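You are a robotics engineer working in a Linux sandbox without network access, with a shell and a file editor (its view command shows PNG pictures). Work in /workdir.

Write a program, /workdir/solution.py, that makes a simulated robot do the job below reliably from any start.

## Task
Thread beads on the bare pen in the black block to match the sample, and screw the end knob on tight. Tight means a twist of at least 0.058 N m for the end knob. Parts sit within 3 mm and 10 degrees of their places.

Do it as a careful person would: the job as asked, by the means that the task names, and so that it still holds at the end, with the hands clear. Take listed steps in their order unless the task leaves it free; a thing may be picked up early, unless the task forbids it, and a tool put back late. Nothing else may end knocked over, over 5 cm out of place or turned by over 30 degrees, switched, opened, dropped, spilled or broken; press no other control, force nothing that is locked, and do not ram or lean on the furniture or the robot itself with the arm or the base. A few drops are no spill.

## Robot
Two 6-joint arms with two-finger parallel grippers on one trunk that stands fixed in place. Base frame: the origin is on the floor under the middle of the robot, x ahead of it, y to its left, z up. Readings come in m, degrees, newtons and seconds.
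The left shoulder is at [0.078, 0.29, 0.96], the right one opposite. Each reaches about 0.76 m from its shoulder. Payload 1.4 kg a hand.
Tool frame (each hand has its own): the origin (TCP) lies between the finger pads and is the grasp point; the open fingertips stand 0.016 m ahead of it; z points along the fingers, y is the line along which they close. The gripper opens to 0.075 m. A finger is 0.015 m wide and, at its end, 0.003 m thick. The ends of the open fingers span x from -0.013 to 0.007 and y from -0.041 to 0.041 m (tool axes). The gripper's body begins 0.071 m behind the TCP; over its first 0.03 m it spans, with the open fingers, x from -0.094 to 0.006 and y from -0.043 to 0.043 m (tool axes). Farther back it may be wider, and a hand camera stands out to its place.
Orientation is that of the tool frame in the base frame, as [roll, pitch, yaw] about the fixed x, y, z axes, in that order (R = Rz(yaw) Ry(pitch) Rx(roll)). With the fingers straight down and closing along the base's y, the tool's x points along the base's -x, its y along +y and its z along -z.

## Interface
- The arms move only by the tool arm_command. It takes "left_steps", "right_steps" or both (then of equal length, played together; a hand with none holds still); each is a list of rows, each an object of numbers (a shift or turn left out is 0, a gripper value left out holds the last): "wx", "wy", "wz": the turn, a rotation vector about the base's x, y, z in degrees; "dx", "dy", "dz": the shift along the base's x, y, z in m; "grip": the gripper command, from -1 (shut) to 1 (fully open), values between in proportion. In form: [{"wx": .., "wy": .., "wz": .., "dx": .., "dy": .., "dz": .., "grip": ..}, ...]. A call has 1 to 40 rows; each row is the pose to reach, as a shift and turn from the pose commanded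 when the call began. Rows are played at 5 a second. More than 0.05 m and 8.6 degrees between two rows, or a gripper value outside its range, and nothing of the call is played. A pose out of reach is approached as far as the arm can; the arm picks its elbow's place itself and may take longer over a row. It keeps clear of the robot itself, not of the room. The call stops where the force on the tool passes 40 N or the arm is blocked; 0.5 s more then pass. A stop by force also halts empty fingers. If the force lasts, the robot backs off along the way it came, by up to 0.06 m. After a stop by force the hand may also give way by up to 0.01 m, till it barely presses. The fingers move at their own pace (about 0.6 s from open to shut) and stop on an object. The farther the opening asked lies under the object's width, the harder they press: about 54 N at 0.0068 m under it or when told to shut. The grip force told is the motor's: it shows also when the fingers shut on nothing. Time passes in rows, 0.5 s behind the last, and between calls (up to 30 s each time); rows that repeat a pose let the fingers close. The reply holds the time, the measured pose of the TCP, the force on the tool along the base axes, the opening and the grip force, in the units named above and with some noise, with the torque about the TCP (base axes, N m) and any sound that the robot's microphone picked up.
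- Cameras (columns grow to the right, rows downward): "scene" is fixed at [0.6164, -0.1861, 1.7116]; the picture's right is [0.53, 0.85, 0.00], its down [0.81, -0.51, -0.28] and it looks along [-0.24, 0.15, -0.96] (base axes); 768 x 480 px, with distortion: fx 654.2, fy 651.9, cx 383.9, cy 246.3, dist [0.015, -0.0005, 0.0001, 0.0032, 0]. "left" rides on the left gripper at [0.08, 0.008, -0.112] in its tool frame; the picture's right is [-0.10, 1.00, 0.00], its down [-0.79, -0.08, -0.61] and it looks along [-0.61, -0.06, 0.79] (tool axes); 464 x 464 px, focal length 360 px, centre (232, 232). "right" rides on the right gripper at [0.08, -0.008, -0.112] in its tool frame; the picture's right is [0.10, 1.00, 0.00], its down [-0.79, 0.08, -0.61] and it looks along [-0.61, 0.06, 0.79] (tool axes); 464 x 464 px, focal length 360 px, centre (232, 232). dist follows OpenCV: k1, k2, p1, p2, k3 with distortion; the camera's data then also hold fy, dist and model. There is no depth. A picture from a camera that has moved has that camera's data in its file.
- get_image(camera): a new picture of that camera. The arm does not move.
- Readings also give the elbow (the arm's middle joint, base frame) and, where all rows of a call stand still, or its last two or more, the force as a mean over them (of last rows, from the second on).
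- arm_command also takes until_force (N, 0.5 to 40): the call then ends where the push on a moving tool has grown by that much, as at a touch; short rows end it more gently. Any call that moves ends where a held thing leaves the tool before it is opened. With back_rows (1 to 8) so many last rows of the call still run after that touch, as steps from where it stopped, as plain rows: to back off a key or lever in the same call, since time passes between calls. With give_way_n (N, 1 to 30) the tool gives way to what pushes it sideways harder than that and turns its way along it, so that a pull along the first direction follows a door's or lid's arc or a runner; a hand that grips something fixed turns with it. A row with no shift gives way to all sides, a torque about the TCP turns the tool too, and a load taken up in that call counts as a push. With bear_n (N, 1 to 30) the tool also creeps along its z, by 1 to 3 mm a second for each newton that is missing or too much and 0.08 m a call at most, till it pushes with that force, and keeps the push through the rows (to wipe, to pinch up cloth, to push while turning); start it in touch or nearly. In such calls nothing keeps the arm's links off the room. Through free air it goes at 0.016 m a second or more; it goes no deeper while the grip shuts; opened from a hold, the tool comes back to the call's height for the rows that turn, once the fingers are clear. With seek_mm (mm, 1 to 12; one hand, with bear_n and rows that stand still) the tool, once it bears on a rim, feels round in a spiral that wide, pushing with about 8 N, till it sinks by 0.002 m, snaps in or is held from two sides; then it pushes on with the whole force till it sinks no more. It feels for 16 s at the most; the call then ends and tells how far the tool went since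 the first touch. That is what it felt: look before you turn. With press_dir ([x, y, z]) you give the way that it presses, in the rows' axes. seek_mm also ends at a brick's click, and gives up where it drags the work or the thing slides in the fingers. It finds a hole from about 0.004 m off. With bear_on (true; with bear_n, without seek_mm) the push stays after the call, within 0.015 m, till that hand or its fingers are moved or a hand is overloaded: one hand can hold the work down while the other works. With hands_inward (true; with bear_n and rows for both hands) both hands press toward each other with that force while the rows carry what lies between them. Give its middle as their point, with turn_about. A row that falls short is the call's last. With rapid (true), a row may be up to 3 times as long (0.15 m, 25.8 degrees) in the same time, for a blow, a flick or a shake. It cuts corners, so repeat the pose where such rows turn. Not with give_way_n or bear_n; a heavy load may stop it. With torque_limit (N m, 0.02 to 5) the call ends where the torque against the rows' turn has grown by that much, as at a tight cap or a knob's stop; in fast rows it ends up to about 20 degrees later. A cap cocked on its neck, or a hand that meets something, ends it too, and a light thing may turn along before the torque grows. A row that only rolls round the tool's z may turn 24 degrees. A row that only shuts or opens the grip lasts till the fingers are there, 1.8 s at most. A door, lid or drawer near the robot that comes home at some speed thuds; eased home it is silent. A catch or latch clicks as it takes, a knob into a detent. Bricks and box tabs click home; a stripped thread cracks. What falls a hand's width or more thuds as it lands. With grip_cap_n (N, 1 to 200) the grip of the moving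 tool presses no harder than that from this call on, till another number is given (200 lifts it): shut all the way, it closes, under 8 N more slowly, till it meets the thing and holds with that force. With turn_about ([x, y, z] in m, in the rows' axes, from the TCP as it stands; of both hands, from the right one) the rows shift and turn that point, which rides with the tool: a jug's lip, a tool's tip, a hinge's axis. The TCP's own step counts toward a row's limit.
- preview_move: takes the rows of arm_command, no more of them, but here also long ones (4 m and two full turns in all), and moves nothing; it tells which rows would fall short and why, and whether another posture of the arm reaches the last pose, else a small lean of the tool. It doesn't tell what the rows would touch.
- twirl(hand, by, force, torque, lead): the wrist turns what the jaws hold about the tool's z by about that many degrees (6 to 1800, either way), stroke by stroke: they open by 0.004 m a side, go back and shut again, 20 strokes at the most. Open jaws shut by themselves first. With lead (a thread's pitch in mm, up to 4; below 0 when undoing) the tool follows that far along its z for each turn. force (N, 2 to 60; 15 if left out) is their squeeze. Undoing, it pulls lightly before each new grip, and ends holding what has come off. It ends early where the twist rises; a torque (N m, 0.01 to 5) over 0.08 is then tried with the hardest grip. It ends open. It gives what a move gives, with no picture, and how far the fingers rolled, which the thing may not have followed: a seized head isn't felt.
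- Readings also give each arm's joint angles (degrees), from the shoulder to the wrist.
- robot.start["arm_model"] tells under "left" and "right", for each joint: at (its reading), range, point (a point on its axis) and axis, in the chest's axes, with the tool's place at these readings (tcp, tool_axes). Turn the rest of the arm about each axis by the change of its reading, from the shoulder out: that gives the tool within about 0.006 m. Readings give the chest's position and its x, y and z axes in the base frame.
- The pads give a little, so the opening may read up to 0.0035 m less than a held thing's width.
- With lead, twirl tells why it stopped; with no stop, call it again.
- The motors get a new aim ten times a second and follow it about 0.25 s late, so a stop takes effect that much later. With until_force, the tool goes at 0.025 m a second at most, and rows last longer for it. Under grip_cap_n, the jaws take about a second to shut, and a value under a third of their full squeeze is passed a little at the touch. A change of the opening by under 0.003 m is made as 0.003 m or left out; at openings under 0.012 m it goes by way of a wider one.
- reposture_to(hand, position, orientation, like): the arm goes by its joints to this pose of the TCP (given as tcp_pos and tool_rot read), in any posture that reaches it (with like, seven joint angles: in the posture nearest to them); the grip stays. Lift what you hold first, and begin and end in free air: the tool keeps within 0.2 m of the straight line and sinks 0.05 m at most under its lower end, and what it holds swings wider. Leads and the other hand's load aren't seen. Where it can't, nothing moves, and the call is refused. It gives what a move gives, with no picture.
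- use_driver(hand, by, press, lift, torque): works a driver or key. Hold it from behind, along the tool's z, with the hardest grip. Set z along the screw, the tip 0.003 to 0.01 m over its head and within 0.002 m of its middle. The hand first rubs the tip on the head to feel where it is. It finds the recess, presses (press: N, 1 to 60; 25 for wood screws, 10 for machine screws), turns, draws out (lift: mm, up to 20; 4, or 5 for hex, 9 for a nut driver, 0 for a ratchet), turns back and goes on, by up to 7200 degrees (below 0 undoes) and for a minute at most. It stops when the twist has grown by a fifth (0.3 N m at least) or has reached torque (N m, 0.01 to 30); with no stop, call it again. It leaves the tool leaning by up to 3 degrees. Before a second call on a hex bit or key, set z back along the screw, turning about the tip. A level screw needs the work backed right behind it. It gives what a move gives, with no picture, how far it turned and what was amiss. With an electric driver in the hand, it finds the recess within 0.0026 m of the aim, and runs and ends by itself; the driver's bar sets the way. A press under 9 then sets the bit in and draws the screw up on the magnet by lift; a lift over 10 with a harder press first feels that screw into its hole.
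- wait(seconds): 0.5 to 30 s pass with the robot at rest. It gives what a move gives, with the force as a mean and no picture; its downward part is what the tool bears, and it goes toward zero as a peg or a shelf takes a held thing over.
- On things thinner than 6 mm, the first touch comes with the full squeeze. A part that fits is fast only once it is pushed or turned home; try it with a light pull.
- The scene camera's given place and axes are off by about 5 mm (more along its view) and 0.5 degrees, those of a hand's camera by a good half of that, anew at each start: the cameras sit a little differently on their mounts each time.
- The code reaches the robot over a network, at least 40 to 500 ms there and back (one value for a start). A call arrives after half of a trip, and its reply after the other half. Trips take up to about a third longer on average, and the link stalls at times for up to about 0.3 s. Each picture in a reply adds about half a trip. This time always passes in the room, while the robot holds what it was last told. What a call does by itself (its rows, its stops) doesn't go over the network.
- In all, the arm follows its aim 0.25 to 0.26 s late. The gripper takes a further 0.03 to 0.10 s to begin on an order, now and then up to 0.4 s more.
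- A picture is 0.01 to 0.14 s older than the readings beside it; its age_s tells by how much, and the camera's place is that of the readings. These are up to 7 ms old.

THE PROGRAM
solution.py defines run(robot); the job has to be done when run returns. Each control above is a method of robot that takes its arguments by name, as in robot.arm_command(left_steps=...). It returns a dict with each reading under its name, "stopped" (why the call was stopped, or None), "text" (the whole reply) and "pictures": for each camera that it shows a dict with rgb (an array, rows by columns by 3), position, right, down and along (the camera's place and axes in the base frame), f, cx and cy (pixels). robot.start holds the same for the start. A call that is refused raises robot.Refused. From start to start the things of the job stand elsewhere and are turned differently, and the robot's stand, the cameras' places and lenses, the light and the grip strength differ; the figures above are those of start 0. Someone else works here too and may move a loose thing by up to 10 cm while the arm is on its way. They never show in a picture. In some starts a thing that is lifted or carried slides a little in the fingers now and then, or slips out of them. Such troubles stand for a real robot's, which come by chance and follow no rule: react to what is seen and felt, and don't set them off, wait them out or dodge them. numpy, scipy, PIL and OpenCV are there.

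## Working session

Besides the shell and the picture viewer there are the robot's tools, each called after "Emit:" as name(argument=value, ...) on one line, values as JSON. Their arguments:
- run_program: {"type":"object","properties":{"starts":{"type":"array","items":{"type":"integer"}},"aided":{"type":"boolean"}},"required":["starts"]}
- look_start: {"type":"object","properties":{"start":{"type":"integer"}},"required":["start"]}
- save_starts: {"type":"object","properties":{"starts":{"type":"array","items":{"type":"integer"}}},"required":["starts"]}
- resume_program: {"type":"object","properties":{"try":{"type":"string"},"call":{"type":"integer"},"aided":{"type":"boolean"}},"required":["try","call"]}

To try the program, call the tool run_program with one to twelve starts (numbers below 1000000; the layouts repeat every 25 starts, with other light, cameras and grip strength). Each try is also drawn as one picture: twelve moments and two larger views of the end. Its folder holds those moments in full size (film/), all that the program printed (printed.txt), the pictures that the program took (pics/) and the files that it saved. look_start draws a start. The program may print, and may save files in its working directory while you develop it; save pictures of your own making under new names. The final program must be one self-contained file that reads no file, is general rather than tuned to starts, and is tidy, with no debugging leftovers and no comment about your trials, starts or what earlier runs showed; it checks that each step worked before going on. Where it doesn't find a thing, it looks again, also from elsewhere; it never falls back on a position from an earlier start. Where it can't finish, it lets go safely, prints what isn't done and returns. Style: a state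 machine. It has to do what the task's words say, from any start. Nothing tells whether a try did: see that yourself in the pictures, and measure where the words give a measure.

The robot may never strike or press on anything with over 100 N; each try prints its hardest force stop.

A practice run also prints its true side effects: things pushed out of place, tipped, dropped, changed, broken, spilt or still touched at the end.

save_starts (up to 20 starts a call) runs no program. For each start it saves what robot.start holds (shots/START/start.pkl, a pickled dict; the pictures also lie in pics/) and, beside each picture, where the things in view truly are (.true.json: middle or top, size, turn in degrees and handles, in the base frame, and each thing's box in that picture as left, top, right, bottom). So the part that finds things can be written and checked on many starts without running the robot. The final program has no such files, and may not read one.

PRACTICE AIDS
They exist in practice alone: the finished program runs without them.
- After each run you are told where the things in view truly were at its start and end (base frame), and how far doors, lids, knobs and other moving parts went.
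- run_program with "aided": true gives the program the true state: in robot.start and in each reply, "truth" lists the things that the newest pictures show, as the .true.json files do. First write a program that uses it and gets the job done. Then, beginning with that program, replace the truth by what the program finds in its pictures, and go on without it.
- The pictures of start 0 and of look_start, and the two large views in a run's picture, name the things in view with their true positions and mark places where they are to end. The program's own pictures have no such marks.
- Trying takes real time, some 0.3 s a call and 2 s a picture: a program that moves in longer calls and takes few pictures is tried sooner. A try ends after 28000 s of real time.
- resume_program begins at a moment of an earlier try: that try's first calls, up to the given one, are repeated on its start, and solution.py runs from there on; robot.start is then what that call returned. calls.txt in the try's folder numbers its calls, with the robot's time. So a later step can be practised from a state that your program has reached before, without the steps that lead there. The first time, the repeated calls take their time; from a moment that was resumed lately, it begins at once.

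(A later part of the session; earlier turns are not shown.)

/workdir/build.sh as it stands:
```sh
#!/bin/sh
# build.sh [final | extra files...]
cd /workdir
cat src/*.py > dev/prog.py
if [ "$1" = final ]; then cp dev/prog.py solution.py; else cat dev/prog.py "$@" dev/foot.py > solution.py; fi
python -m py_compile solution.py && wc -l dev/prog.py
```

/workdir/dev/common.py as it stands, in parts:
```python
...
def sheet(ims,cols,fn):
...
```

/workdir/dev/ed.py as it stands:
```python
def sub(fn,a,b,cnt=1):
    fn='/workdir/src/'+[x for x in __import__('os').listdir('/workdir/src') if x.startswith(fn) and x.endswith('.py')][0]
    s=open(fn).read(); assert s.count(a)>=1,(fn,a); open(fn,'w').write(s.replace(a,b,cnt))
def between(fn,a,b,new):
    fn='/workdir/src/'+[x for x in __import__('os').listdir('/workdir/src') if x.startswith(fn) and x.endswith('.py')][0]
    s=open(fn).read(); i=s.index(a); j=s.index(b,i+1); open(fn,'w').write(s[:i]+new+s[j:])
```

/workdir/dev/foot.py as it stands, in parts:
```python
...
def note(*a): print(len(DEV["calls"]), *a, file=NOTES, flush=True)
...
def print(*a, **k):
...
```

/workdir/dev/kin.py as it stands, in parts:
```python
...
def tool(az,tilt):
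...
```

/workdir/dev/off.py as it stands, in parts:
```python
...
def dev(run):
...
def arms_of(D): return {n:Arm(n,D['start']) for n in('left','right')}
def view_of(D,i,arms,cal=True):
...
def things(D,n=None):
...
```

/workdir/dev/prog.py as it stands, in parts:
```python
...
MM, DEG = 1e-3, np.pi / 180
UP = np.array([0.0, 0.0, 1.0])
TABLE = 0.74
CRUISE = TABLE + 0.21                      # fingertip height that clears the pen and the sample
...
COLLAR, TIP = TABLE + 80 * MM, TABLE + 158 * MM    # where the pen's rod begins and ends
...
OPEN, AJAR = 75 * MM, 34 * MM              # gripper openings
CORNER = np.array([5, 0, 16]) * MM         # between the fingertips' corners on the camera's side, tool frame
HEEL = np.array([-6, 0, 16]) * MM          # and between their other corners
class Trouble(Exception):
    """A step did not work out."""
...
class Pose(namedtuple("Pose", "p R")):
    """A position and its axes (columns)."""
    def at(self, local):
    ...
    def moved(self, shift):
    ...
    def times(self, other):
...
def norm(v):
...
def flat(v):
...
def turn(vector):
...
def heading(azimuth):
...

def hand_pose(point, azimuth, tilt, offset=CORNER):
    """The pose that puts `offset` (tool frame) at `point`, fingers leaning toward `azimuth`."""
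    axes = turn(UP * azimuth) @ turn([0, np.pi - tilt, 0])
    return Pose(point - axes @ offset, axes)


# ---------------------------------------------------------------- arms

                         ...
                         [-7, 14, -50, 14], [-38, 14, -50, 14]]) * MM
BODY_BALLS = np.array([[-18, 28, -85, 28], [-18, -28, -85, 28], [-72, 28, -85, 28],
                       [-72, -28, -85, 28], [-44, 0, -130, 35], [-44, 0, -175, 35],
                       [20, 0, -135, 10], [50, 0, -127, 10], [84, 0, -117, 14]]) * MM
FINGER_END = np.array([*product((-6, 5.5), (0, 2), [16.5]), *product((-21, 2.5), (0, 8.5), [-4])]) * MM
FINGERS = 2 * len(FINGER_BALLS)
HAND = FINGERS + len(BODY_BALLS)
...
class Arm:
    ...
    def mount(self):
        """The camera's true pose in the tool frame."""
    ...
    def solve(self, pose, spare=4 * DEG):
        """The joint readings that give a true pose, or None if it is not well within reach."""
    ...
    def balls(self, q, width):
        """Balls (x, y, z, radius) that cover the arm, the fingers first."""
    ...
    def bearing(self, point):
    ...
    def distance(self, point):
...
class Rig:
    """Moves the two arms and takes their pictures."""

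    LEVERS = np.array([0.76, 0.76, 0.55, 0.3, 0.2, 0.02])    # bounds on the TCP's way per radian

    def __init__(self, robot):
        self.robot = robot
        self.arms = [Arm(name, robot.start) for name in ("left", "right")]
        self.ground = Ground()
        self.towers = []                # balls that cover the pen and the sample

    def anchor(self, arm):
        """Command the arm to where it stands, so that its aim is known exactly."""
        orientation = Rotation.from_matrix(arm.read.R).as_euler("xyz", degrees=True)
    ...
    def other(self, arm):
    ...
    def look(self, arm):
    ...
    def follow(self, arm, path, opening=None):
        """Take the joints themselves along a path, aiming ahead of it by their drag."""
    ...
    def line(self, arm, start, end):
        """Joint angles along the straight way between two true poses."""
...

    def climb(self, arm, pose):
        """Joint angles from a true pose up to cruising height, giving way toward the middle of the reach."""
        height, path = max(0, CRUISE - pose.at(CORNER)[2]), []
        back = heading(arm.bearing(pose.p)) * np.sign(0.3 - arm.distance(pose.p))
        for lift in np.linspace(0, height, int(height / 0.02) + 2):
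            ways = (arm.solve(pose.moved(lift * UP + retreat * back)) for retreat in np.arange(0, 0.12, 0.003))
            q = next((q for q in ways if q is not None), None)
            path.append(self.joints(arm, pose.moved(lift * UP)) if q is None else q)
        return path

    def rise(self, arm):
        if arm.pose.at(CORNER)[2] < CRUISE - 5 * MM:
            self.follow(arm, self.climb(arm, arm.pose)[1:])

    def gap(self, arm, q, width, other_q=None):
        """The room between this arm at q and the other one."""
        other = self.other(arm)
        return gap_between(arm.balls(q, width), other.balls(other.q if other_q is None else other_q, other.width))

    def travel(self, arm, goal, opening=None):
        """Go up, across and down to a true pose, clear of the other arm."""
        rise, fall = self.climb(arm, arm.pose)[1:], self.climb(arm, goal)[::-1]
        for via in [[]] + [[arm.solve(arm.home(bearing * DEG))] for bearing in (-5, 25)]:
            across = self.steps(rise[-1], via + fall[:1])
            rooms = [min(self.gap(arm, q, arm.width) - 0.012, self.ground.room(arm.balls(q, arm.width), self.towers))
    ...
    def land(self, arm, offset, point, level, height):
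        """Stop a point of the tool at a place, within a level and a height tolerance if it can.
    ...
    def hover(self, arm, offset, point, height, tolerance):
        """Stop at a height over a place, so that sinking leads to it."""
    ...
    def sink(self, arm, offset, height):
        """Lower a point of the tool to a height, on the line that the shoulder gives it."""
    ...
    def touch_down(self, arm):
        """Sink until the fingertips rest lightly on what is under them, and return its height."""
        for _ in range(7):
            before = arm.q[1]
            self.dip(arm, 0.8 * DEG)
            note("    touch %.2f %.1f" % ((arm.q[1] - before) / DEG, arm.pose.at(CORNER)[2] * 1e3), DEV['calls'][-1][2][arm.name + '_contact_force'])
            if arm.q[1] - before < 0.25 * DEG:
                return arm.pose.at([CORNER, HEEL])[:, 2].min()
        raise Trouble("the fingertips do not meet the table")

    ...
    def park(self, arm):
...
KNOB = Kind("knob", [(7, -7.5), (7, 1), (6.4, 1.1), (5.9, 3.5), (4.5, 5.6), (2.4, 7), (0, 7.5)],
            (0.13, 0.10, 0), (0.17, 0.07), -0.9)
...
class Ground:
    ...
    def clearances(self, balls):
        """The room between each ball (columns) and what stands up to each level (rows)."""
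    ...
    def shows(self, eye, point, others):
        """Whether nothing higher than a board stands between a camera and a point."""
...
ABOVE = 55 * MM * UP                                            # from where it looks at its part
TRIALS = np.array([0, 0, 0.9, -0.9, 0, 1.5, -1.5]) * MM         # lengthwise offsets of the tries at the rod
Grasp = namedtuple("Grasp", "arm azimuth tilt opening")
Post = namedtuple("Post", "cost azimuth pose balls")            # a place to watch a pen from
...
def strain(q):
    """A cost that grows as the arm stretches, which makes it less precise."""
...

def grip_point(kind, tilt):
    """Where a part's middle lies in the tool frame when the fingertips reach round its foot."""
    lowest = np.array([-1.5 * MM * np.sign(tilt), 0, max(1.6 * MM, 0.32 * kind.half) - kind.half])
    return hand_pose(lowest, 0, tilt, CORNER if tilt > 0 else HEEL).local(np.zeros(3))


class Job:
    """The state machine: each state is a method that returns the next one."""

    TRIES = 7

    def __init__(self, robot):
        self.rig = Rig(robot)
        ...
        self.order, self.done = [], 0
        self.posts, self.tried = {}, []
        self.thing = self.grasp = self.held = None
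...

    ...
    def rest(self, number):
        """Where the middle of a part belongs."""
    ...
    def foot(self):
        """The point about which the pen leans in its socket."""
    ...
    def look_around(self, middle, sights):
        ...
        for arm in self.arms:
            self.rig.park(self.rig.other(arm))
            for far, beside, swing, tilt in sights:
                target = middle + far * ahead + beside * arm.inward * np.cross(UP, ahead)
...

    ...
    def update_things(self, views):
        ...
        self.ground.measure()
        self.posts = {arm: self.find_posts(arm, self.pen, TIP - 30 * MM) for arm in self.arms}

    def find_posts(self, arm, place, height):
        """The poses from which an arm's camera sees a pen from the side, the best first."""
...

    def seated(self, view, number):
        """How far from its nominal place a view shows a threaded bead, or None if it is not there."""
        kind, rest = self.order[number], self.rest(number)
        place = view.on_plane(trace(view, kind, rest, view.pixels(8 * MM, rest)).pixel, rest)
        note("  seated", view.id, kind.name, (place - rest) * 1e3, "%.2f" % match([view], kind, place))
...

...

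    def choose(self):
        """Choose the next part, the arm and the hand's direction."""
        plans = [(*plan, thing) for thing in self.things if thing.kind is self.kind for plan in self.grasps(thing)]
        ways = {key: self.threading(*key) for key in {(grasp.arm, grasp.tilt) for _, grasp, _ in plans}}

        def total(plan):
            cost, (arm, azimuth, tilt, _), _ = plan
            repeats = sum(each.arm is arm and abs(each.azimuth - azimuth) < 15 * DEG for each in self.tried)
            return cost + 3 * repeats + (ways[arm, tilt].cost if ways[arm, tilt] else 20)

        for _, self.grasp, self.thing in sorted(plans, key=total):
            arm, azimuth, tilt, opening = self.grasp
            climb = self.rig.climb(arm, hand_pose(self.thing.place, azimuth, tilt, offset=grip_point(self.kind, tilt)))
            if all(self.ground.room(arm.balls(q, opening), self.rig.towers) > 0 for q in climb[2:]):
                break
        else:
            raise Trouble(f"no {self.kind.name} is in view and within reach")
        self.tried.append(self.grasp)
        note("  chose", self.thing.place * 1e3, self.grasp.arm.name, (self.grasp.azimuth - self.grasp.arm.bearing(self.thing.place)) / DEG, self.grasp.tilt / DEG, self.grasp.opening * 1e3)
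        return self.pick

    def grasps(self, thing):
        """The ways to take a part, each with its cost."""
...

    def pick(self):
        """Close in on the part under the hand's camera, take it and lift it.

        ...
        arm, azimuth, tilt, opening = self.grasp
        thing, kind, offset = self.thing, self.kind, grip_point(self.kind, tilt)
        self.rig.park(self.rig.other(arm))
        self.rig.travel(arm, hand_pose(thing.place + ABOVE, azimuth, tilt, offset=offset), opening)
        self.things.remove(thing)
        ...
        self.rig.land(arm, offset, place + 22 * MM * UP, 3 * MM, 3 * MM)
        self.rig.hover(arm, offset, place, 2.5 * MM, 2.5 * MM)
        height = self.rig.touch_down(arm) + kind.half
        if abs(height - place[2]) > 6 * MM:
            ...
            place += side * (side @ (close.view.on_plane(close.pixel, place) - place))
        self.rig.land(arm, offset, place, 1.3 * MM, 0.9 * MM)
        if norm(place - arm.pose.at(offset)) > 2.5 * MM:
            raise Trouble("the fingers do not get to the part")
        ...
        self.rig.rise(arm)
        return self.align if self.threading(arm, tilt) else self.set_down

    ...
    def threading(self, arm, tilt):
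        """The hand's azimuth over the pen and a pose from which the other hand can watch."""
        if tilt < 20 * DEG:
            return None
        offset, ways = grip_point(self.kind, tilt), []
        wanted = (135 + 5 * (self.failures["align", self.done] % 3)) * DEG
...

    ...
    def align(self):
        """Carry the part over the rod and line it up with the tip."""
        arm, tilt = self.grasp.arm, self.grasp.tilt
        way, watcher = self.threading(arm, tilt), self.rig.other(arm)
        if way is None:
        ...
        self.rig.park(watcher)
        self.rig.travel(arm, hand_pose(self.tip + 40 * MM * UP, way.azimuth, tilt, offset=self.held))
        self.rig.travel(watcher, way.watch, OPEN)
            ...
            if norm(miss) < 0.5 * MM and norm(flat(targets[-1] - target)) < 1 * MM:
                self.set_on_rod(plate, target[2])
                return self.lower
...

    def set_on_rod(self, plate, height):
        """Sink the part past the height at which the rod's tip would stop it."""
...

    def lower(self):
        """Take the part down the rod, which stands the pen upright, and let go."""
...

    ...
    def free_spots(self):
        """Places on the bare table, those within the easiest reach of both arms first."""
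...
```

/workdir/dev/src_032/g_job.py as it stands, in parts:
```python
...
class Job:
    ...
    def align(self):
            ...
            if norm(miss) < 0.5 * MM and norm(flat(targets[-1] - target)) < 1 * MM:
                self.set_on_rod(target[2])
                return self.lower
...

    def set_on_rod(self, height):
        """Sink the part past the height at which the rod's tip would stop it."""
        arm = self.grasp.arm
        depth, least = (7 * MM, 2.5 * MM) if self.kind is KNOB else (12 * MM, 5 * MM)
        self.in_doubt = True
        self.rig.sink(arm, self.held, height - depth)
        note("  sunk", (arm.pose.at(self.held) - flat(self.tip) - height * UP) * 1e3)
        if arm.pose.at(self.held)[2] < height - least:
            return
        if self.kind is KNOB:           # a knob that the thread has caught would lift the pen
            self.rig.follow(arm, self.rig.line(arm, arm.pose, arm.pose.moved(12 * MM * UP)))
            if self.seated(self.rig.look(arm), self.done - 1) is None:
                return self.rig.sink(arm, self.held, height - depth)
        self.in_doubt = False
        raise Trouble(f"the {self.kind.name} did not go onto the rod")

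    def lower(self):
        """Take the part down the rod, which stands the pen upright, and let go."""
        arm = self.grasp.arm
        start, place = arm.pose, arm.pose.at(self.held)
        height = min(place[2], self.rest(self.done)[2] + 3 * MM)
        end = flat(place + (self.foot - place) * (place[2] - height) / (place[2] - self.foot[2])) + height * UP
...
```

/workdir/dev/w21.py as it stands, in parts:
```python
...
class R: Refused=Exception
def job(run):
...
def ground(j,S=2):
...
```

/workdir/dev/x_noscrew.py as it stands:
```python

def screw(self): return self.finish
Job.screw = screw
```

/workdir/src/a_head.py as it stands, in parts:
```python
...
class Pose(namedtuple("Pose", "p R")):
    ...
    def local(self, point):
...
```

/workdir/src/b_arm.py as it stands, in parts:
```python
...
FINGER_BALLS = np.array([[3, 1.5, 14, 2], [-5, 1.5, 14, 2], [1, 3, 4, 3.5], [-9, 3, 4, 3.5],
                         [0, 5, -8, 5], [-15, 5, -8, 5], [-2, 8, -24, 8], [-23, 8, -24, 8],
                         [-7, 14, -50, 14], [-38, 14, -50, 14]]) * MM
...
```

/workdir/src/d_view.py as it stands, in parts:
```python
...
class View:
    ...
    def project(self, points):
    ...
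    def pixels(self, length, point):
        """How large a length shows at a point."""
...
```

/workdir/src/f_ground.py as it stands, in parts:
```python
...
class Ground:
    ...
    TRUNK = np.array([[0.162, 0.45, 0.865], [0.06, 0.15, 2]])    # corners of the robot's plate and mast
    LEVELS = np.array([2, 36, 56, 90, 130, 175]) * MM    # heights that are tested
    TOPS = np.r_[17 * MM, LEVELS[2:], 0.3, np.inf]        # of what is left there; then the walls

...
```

```bash
cd /workdir/dev; cat > e9.py <<'E'
from ed import *
between('a','def hand_pose','# ---------------------------------------------------------------- arms' if 0 else '    return Pose(point','''def hand_pose(point, azimuth, tilt, offset=CORNER, roll=0.0):
    """The pose that puts `offset` (tool frame) at `point`, fingers leaning toward `azimuth`."""
    axes = turn(UP * azimuth) @ turn([0, np.pi - tilt, 0]) @ turn(UP * roll)
''')
between('b','BODY_BALLS =','FINGER_END','''BODY_BALLS = np.array([*product((-9, -32, -56, -79), (-28, 0, 28), [-86], [18]), (-44, 0, -130, 35),
                       (-44, 0, -175, 35), (20, 0, -135, 10), (50, 0, -127, 10), (84, 0, -117, 14)]) * MM
''')
between('c','    def climb(','    def gap(','''    def climb(self, arm, pose):
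        """Joint angles from a true pose up to cruising height; the hand draws back or leans as it must."""
        height, outward, path = max(0, CRUISE - pose.at(CORNER)[2]), heading(arm.bearing(pose.p)), []
        back, axis = outward * np.sign(0.3 - arm.distance(pose.p)), np.cross(outward, UP)
        for lift in np.linspace(0, height, int(height / 0.02) + 2):
            ways = (arm.solve(Pose(pose.p + lift * UP + shift * back, turn(lean * axis) @ pose.R), 2 * DEG * (lift > 0))
                    for shift, lean in self.EASINGS)
            path.append(next((q for q in ways if q is not None), None))
            if path[-1] is None:
                raise Trouble(f"a move is out of the {arm.name} arm's reach")
        return path

    def can_descend(self, arm, pose, opening):
        """Whether the hand can come down to a true pose past everything that stands."""
        try:
            return all(self.ground.room(arm.balls(q, opening), self.towers) > 0 for q in self.climb(arm, pose)[2:])
        except Trouble:
            return False

    def rise(self, arm):
        if arm.pose.at(CORNER)[2] < CRUISE - 5 * MM:
            self.follow(arm, self.climb(arm, arm.pose)[1:])

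''')
sub('c',"""# bounds on the TCP's way per radian
""","""# bounds on the TCP's way per radian
    EASINGS = sorted(product(np.arange(0, 0.12, 0.003), np.arange(0, 45, 4) * DEG), key=lambda e: e[0] + 0.3 * e[1])
""")
sub('c',"return arm.pose.at([CORNER, HEEL])[:, 2].min()","""return min(arm.pose.at(corner + [0, side * arm.width / 2, 0])[2]
                           for corner, side in product((CORNER, HEEL), (-1, 1))) if rolled else arm.pose.at([CORNER, HEEL])[:, 2].min()""")
sub('c',"""                return min(arm.pose.at(corner + [0, side * arm.width / 2, 0])[2]
                           for corner, side in product((CORNER, HEEL), (-1, 1))) if rolled else arm.pose.at([CORNER, HEEL])[:, 2].min()""","""                return arm.pose.at([CORNER, HEEL])[:, 2].min() - abs(arm.pose.R[2, 1]) * arm.width / 2""")
# ---- job
between('g','TILTS = ','ABOVE','''# A picking hand's tilt, swing and roll (degrees); the awkward ones serve only where no usual one does.
USUAL = list(product((-30, -20, -10, 10, 20, 25, 30, 35, 40, 45, 48, 51, 54), range(-120, 121, 10), [0]))
AWKWARD = list(product([*range(-35, 0, 5), *range(5, 40, 5), *range(40, 59, 2)], range(-120, 121, 5), (0, -15, 15)))
''')
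sub('g','Grasp = namedtuple("Grasp", "arm azimuth tilt opening")','Grasp = namedtuple("Grasp", "arm azimuth tilt roll opening")')
between('g','    def choose(','        self.tried.append','''    def choose(self):
        """Choose the next part, the arm and the hand's direction."""
        for angles in (USUAL, AWKWARD):
            plans = [(cost + self.afterwards(grasp), grasp, thing) for thing in self.things if thing.kind is self.kind
                     for cost, grasp in self.grasps(thing, angles)]
            for _, grasp, thing in sorted(plans, key=lambda plan: plan[0]):
                arm, azimuth, tilt, roll, opening = grasp
                if self.rig.can_descend(arm, hand_pose(thing.place, azimuth, tilt, grip_point(thing.kind, tilt), roll), opening):
                    self.grasp, self.thing = grasp, thing
                    note("  chose", self.thing.place * 1e3, roll / DEG, self.grasp.arm.name, (self.grasp.azimuth - self.grasp.arm.bearing(self.thing.place)) / DEG, self.grasp.tilt / DEG, self.grasp.opening * 1e3)
                    self.tried.append(grasp)
                    return self.pick
        raise Trouble(f"no {self.kind.name} is in view and within reach")

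    def afterwards(self, grasp):
        """The cost of what follows from a grasp; one that cannot thread has to put its part down."""
        way = None if grasp.roll else self.threading(grasp.arm, grasp.tilt)
        repeats = sum(each.arm is grasp.arm and abs(each.azimuth - grasp.azimuth) < 15 * DEG for each in self.tried)
        return 3 * repeats + (way.cost if way else 20)

@@''')
between('g','@@','    def pick(','''    def grasps(self, thing, angles):
        """The ways to take a part, each with its cost."""
        others = self.rig.towers + [np.r_[other.place, other.kind.radius] for other in self.things if other is not thing]
        for arm, (tilt, swing, roll) in product(self.arms, np.radians(angles)):
            azimuth = arm.bearing(thing.place) + swing
            pose = hand_pose(thing.place, azimuth, tilt, grip_point(thing.kind, tilt), roll)
            q = arm.solve(pose, 2 * DEG)
            if q is None or not self.ground.shows(pose.times(arm.mount()).p + ABOVE, thing.place, others):
                continue
            for spare, penalty in ((21 * MM, 0), (11 * MM, 2)):
                opening = 2 * thing.kind.radius + spare
                room = self.ground.room(arm.balls(q, opening), others, int(thing.raised))
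                if room > 0:
                    cost = (abs(tilt / DEG - 36) + abs(swing / DEG) / 5 + abs(roll / DEG)) / 8 + strain(q) / 2
                    yield cost + penalty + 0.5 * max(0, 10 - room / MM), Grasp(arm, azimuth, tilt, roll, opening)
                if room > 10 * MM:
                    break

''')
sub('g',"arm, azimuth, tilt, opening = self.grasp\n        thing,","arm, azimuth, tilt, roll, opening = self.grasp\n        thing,")
sub('g',"hand_pose(thing.place + ABOVE, azimuth, tilt, offset=offset)","hand_pose(thing.place + ABOVE, azimuth, tilt, offset, roll)")
sub('g',"return self.align if self.threading(arm, tilt) else self.set_down","return self.set_down if roll or not self.threading(arm, tilt) else self.align")
sub('g',"""        self.rig.hover(arm, offset, place, 2.5 * MM, 2.5 * MM)
""","""        self.rig.hover(arm, offset, place, 2.5 * MM + abs(roll) * opening / 2, 2.5 * MM)
""")
sub('g',"""        self.rig.land(arm, offset, place, 1.3 * MM, 0.9 * MM)
""","""        self.rig.land(arm, offset, place + abs(roll) * 5 * MM * UP, 1.3 * MM, 0.9 * MM)
""")
sub('g',"if norm(place - arm.pose.at(offset)) > 2.5 * MM:","if norm(place - arm.pose.at(offset)) > 3 * MM:")
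sub('g',"""        if tilt < 20 * DEG:
            return None
        offset, ways""","""        key = arm, tilt, self.done, self.failures["align", self.done]
        if key not in self.ways:
            self.ways[key] = self.plan_threading(arm, tilt) if tilt > 19 * DEG else None
        return self.ways[key]

    def plan_threading(self, arm, tilt):
        offset, ways""")
sub('g',"self.posts, self.tried = {}, []","self.posts, self.ways, self.tried = {}, {}, []")
sub('g',"        self.posts = {arm: self.find_posts(arm, self.pen, TIP - 30 * MM) for arm in self.arms}\n","        self.posts, self.ways = {arm: self.find_posts(arm, self.pen, TIP - 30 * MM) for arm in self.arms}, {}\n")
between('g','    def set_on_rod','    def lower','''    def set_on_rod(self, height):
        """Sink the part past the height at which the rod's tip would stop it.

        The knob goes in no farther than the arm gives, so it is tried with a pull: the pen has to follow.
        """
        arm = self.grasp.arm
        self.in_doubt = True
        self.rig.sink(arm, self.held, height - (7 * MM if self.kind is KNOB else 12 * MM))
        note("  sunk", (arm.pose.at(self.held) - flat(self.tip) - height * UP) * 1e3)
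        if self.kind is KNOB:
            self.rig.follow(arm, self.rig.line(arm, arm.pose, arm.pose.moved(11 * MM * UP)))
            lift = arm.pose.at(self.held)[2] - height + 4 * MM
            note("  deep %.1f" % (lift * 1e3))
            if self.seated(self.rig.look(arm), self.done - 1, lift) is not None:
                return self.rig.sink(arm, self.held, height - 7 * MM)
        elif arm.pose.at(self.held)[2] < height - 5 * MM:
            return
        self.in_doubt = False
        raise Trouble(f"the {self.kind.name} did not go onto the rod")

''')
sub('g',"self.set_on_rod(plate, target[2])","self.set_on_rod(target[2])")
sub('g','''    def seated(self, view, number):''','''    def seated(self, view, number, lift=0.0):''')
sub('g',"kind, rest = self.order[number], self.rest(number)\n","kind, rest = self.order[number], self.rest(number) + lift * UP\n")
between('g','''        arm, tilt = self.grasp.arm, self.grasp.tilt
        others =''','                self.rig.park(self.rig.other(arm))\n                self.rig.travel(arm, pose.moved(8','''        arm, _, tilt, roll, _ = self.grasp
        others = [np.r_[other.place, other.kind.radius] for other in self.things] + self.rig.towers
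        for place, swing in product(self.free_spots(), np.radians([0, 25, -25])):
            place = place + self.kind.half * UP
            pose = hand_pose(place, arm.bearing(place) + swing, tilt, self.held, roll)
            q = arm.solve(pose)
            if (q is not None and self.ground.room(arm.balls(q, AJAR) + [0, 0, 0.01, 0.01], others) > -1 * MM
                    and self.rig.can_descend(arm, pose, AJAR)):
''')
E
python e9.py; cd ..; sed -i 's/offset=offset/offset/g; s/offset=self.held/self.held/g' src/g_job.py; ./build.sh dev/x_noscrew.py; cd dev; cat > w31.py <<'E'
from w21 import *
import prog,time
prog.note=lambda *a:print(*a)
for run,kind,place,done in [('033_start111','pink',(.633,0),3),('032_start110','gold',None,5),('033_start108','white',(.19,-.246),2),('033_start108','teal',None,4),('033_start112','gold',None,5),('033_start115','gold',None,5)]:
    D,j=job(run); j.done=done
    T=[t for t in j.things if t.kind.name==kind]; t=max(T,key=lambda t:abs(t.place[0]-.45))
    for o in T:
        if o is not t: j.things.remove(o)
    if place: t.place[:2]=place
    c=time.time()
    try: j.choose(); print(run,'ok %.1fs'%(time.time()-c),len(list(j.grasps(t,USUAL))),len(list(j.grasps(t,AWKWARD))))
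    except Trouble as e: print(run,e,time.time()-c)
E
python w31.py
```

```text
1561 dev/prog.py
033_start111 no pink is in view and within reach 1.5628490447998047
032_start110 no gold is in view and within reach 0.9103710651397705
  chose [ 190. -246.  745.] 0.0 right -20.0 -20.0 38.00000000000001
033_start108 ok 0.4s 12 154
  chose [ 205.41 -431.06  747.  ] 0.0 right 10.000000000000002 -29.999999999999996 37.8
033_start108 ok 0.4s 50 702
  chose [ 210.56 -374.84  744.  ] 0.0 right -20.000000000000004 -20.0 34.800000000000004
033_start112 ok 0.3s 46 724
  chose [ 217.22 -391.67  744.  ] 0.0 right -80.0 45.0 34.800000000000004
033_start115 ok 0.4s 55 920
```

```bash
cd /workdir/dev; cat > w29.py <<'E'
from w21 import *
import prog
def table(j,t,a,tilts,swings,roll,op):
    others=j.rig.towers+[np.r_[o.place,o.kind.radius] for o in j.things if o is not t]
    print(a.name,'dist %.3f roll'%a.distance(t.place),roll,list(swings))
    for tilt in tilts:
        row=[]
        for sw in swings:
            pose=hand_pose(t.place,a.bearing(t.place)+sw*DEG,tilt*DEG,grip_point(t.kind,tilt*DEG),roll*DEG)
            q=a.solve(pose,2*DEG)
            if q is None: row.append('       --       '); continue
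            b=a.balls(q,op); G=j.ground; c=G.clearances(b)[:-1]; l,k=np.unravel_index(c.argmin(),c.shape)
            o=np.array(others); g=norm(b[:,None,:3]-o[:,:3])-b[:,None,3]-o[:,3]; k2,m=np.unravel_index(g.argmin(),g.shape)
            body=b[FINGERS:]; tb=(body[:,2]-body[:,3]).min()-TABLE
            best=min((c.min(),'L%d/%d'%(l,k)),(g.min(),'o%d/%d'%(m,k2)),(tb,'tab'))
            row.append('e%2.0f %3.0f %-7s%s'%(q[2]/DEG,best[0]*1e3,best[1],'*' if G.shows(pose.times(a.mount()).p+ABOVE,t.place,others) else ' '))
        print(tilt,'|'.join(row))
D,j=job('032_start110')
g=[t for t in j.things if t.kind.name=='gold']; t=max(g,key=lambda t:t.place[0]); j.things.remove(min(g,key=lambda t:t.place[0]))
print(HAND,FINGERS)
for roll in(-15,15): table(j,t,j.arms[1],(56,58),range(-15,16,5),roll,.025)
D,j=job('033_start111'); t=[t for t in j.things if t.kind.name=='pink'][0]; t.place=[c for c in [np.array([.633,0,.7485])+flat(j.pen)-[.561,.01,0]]][0]
table(j,t,j.arms[1],(40,44,48,52),range(10,45,5),0,.033);table(j,t,j.arms[0],(40,44,48,52),range(-55,-20,5),0,.033)
E
python w29.py
```

```text
37 20
right dist 0.718 roll -15 [-15, -10, -5, 0, 5, 10, 15]
56        --       |       --       |e27 -14 L0/36  *|e30 -14 L0/36  *|e31 -14 L0/36  *|e30 -14 L0/36  *|e27  -6 L0/36  *
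58        --       |e31  -7 tab    *|e35 -14 L0/36  *|e38 -14 L0/36  *|e38 -14 L0/36  *|e38 -14 L0/36  *|e35  -7 tab    *
right dist 0.718 roll 15 [-15, -10, -5, 0, 5, 10, 15]
56 e26  -2 L0/36  *|e30  -1 tab    *|e31  -1 tab    *|e30  -1 tab    *|e27  -2 L0/36  *|       --       |       --       
58 e35  -7 tab    *|e37  -7 tab    *|e38  -7 tab    *|e38  -7 tab    *|e36  -7 tab    *|e31 -14 L0/36  *|e22 -14 L0/36  *
right dist 0.644 roll 0 [10, 15, 20, 25, 30, 35, 40]
40 e46  -9 L1/8   *|e44  -9 L1/8   *|e41  -9 L1/8   *|e36  -9 L1/8   *|e29  -9 L1/8   *|       --       |       --       
44 e57 -12 L1/8   *|e55 -12 L1/8   *|e52 -12 L1/8   *|e49 -12 L1/8   *|e44 -11 L1/8   *|e38 -11 L1/8   *|e26 -11 L1/8   *
48 e65 -14 L1/8   *|e63 -14 L1/8   *|e61 -14 L1/8   *|e58 -14 L1/8   *|e54 -14 L1/8   *|e48 -14 L1/8   *|e41 -10 L1/8   *
52 e71 -14 L1/8   *|e70 -14 L1/8   *|e68 -14 L1/8   *|e65 -14 L1/8   *|e61 -14 L1/8   *|e56 -10 L1/8   *|e50  -8 L1/6   *
left dist 0.644 roll 0 [-55, -50, -45, -40, -35, -30, -25]
40        --       |       --       |       --       |       --       |       --       |       --       |e28  -9 L1/18  *
44        --       |       --       |       --       |       --       |e30 -11 L1/18  *|e39 -11 L1/18  *|e44 -11 L1/18  *
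48        --       |       --       |       --       |e35 -14 L1/18  *|e44 -14 L1/18  *|e50 -14 L1/18  *|e54 -14 L1/18  *
52        --       |       --       |e34 -14 L1/18  *|e45 -14 L1/18  *|e52 -14 L1/18  *|e58 -14 L1/18  *|e62 -14 L1/18  *
```

```bash
cd /workdir/dev; cat > w30.py <<'E'
from off import *
ims=[]
for run,idx in (('033_start108',0),('033_start105',0),('033_start111',0)):
    D=dev(run); A=arms_of(D); f=D['fits'][idx]; O=view_of(D,f['own'],A); V=view_of(D,f['view'],A); w=D['views'][f['own']]['width']
    c0=O.tool.at([-.02,0,-.04]); R=int(V.pixels(.075,c0)); x,y=np.int32(V.project(c0)); Z=500/(2*R)
    im=np.uint8(255*(V.rgb/255.)**.45); im=cv2.resize(cv2.copyMakeBorder(im,299,299,299,299,0)[299+y-R:299+y+R,299+x-R:299+x+R],(500,500),interpolation=cv2.INTER_CUBIC)
    px=lambda p:tuple(np.int32((V.project(p)-[x-R,y-R]+.5)*Z))
    for s,col in((1,(255,0,0)),(-1,(0,0,255))):
      for b in FINGER_BALLS:
        c=O.tool.at((b[:3]+[0,w/2,0])*[1,s,1]); cv2.circle(im,px(c),int(V.pixels(b[3],c)*Z),col,1)
    ims.append(im[::-1,::-1].copy())
sheet(ims,3,'a.png')
E
python w30.py
```

```text
(no output)
```

View /workdir/dev/a.png

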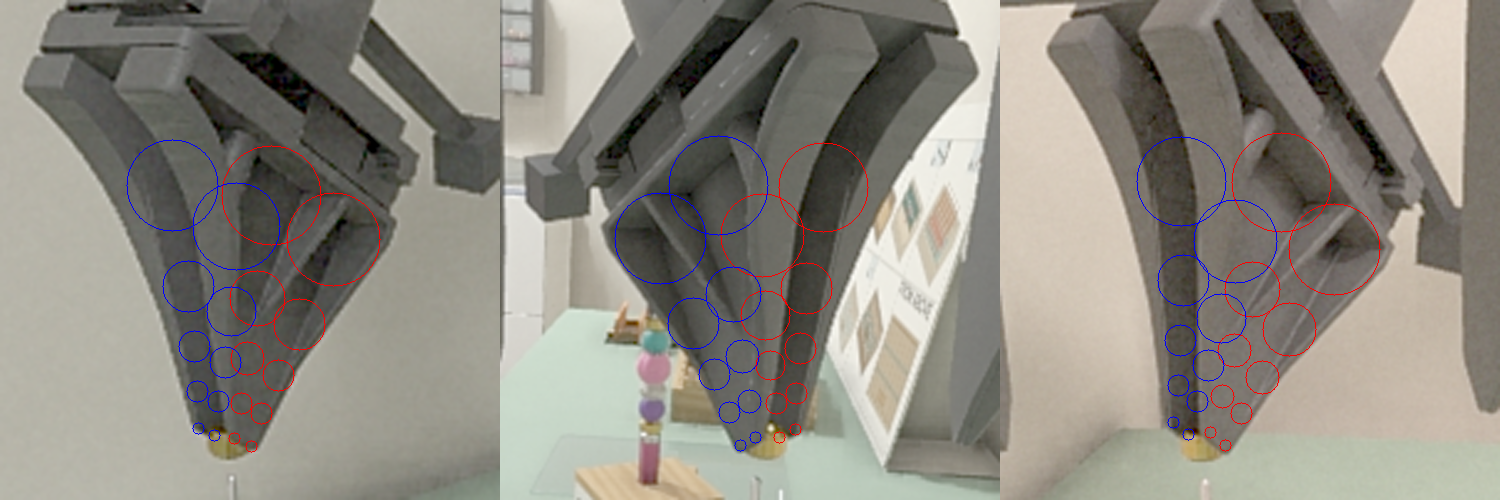

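```bash
cd /workdir/dev; cat > e10.py <<'E'
from ed import *
sub('f',"TOPS = np.r_[17 * MM, LEVELS[2:], 0.3, np.inf] ","TOPS = np.r_[17 * MM, 50 * MM, LEVELS[3:], 0.3, np.inf]")
sub('f',"TOPS = np.r_[17 * MM, 50 * MM, LEVELS[3:], 0.3, np.inf]       #","TOPS = np.array([17, 50, 90, 130, 175, 300, np.inf]) * MM   #")
sub('f',"LEVELS = np.array([2, 36, 56, 90, 130, 175]) * MM    #","LEVELS = np.array([2, 36, 56, 90, 130, 175]) * MM           #")
between('g','def grip_point','class Job','''def grip_point(kind, tilt, roll=0.0):
    """Where a part's middle lies in the tool frame when the fingertips reach round its foot."""
    height = max(1.6 * MM, 0.32 * kind.half) + abs(roll) * (kind.radius + 1 * MM)
    lowest = np.array([-1.5 * MM * np.sign(tilt), 0, height - kind.half])
    return hand_pose(lowest, 0, tilt, CORNER if tilt > 0 else HEEL).local(np.zeros(3))


''')
sub('g',"grip_point(thing.kind, tilt), roll","grip_point(thing.kind, tilt, roll), roll",2)
sub('g',"self.kind, grip_point(self.kind, tilt)\n","self.kind, grip_point(self.kind, tilt, roll)\n")
sub('g',"place + abs(roll) * 5 * MM * UP,","place,")
sub('g',"2.5 * MM + abs(roll) * opening / 2, 2.5 * MM","2.5 * MM, 2.5 * MM")
E
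python e10.py; cd ..; ./build.sh dev/x_noscrew.py; cd dev; sed -i 's/t.place\[:2\]=place/t.place[:2]=np.array(place)+(j.pen[:2]-[.561,.01])*(kind=="pink")/' w31.py; python w31.py
```

```text
1562 dev/prog.py
  chose [630.01  -0.54 748.5 ] 14.999999999999998 right 14.999999999999995 40.0 32.6
033_start111 ok 1.5s 0 1
  chose [732.04 -48.38 744.  ] 14.999999999999998 right 0.0 56.0 34.800000000000004
032_start110 ok 0.9s 0 6
  chose [ 190. -246.  745.] 0.0 right -20.0 -20.0 38.00000000000001
033_start108 ok 0.4s 12 155
  chose [ 205.41 -431.06  747.  ] 0.0 right 10.000000000000002 -29.999999999999996 37.8
033_start108 ok 0.4s 50 778
  chose [ 210.56 -374.84  744.  ] 0.0 right -20.000000000000004 -20.0 34.800000000000004
033_start112 ok 0.3s 46 776
  chose [ 217.22 -391.67  744.  ] 0.0 right -80.0 45.0 34.800000000000004
033_start115 ok 0.4s 55 926
```

```bash
cd /workdir; ./build.sh
```

```text
1562 dev/prog.py
```

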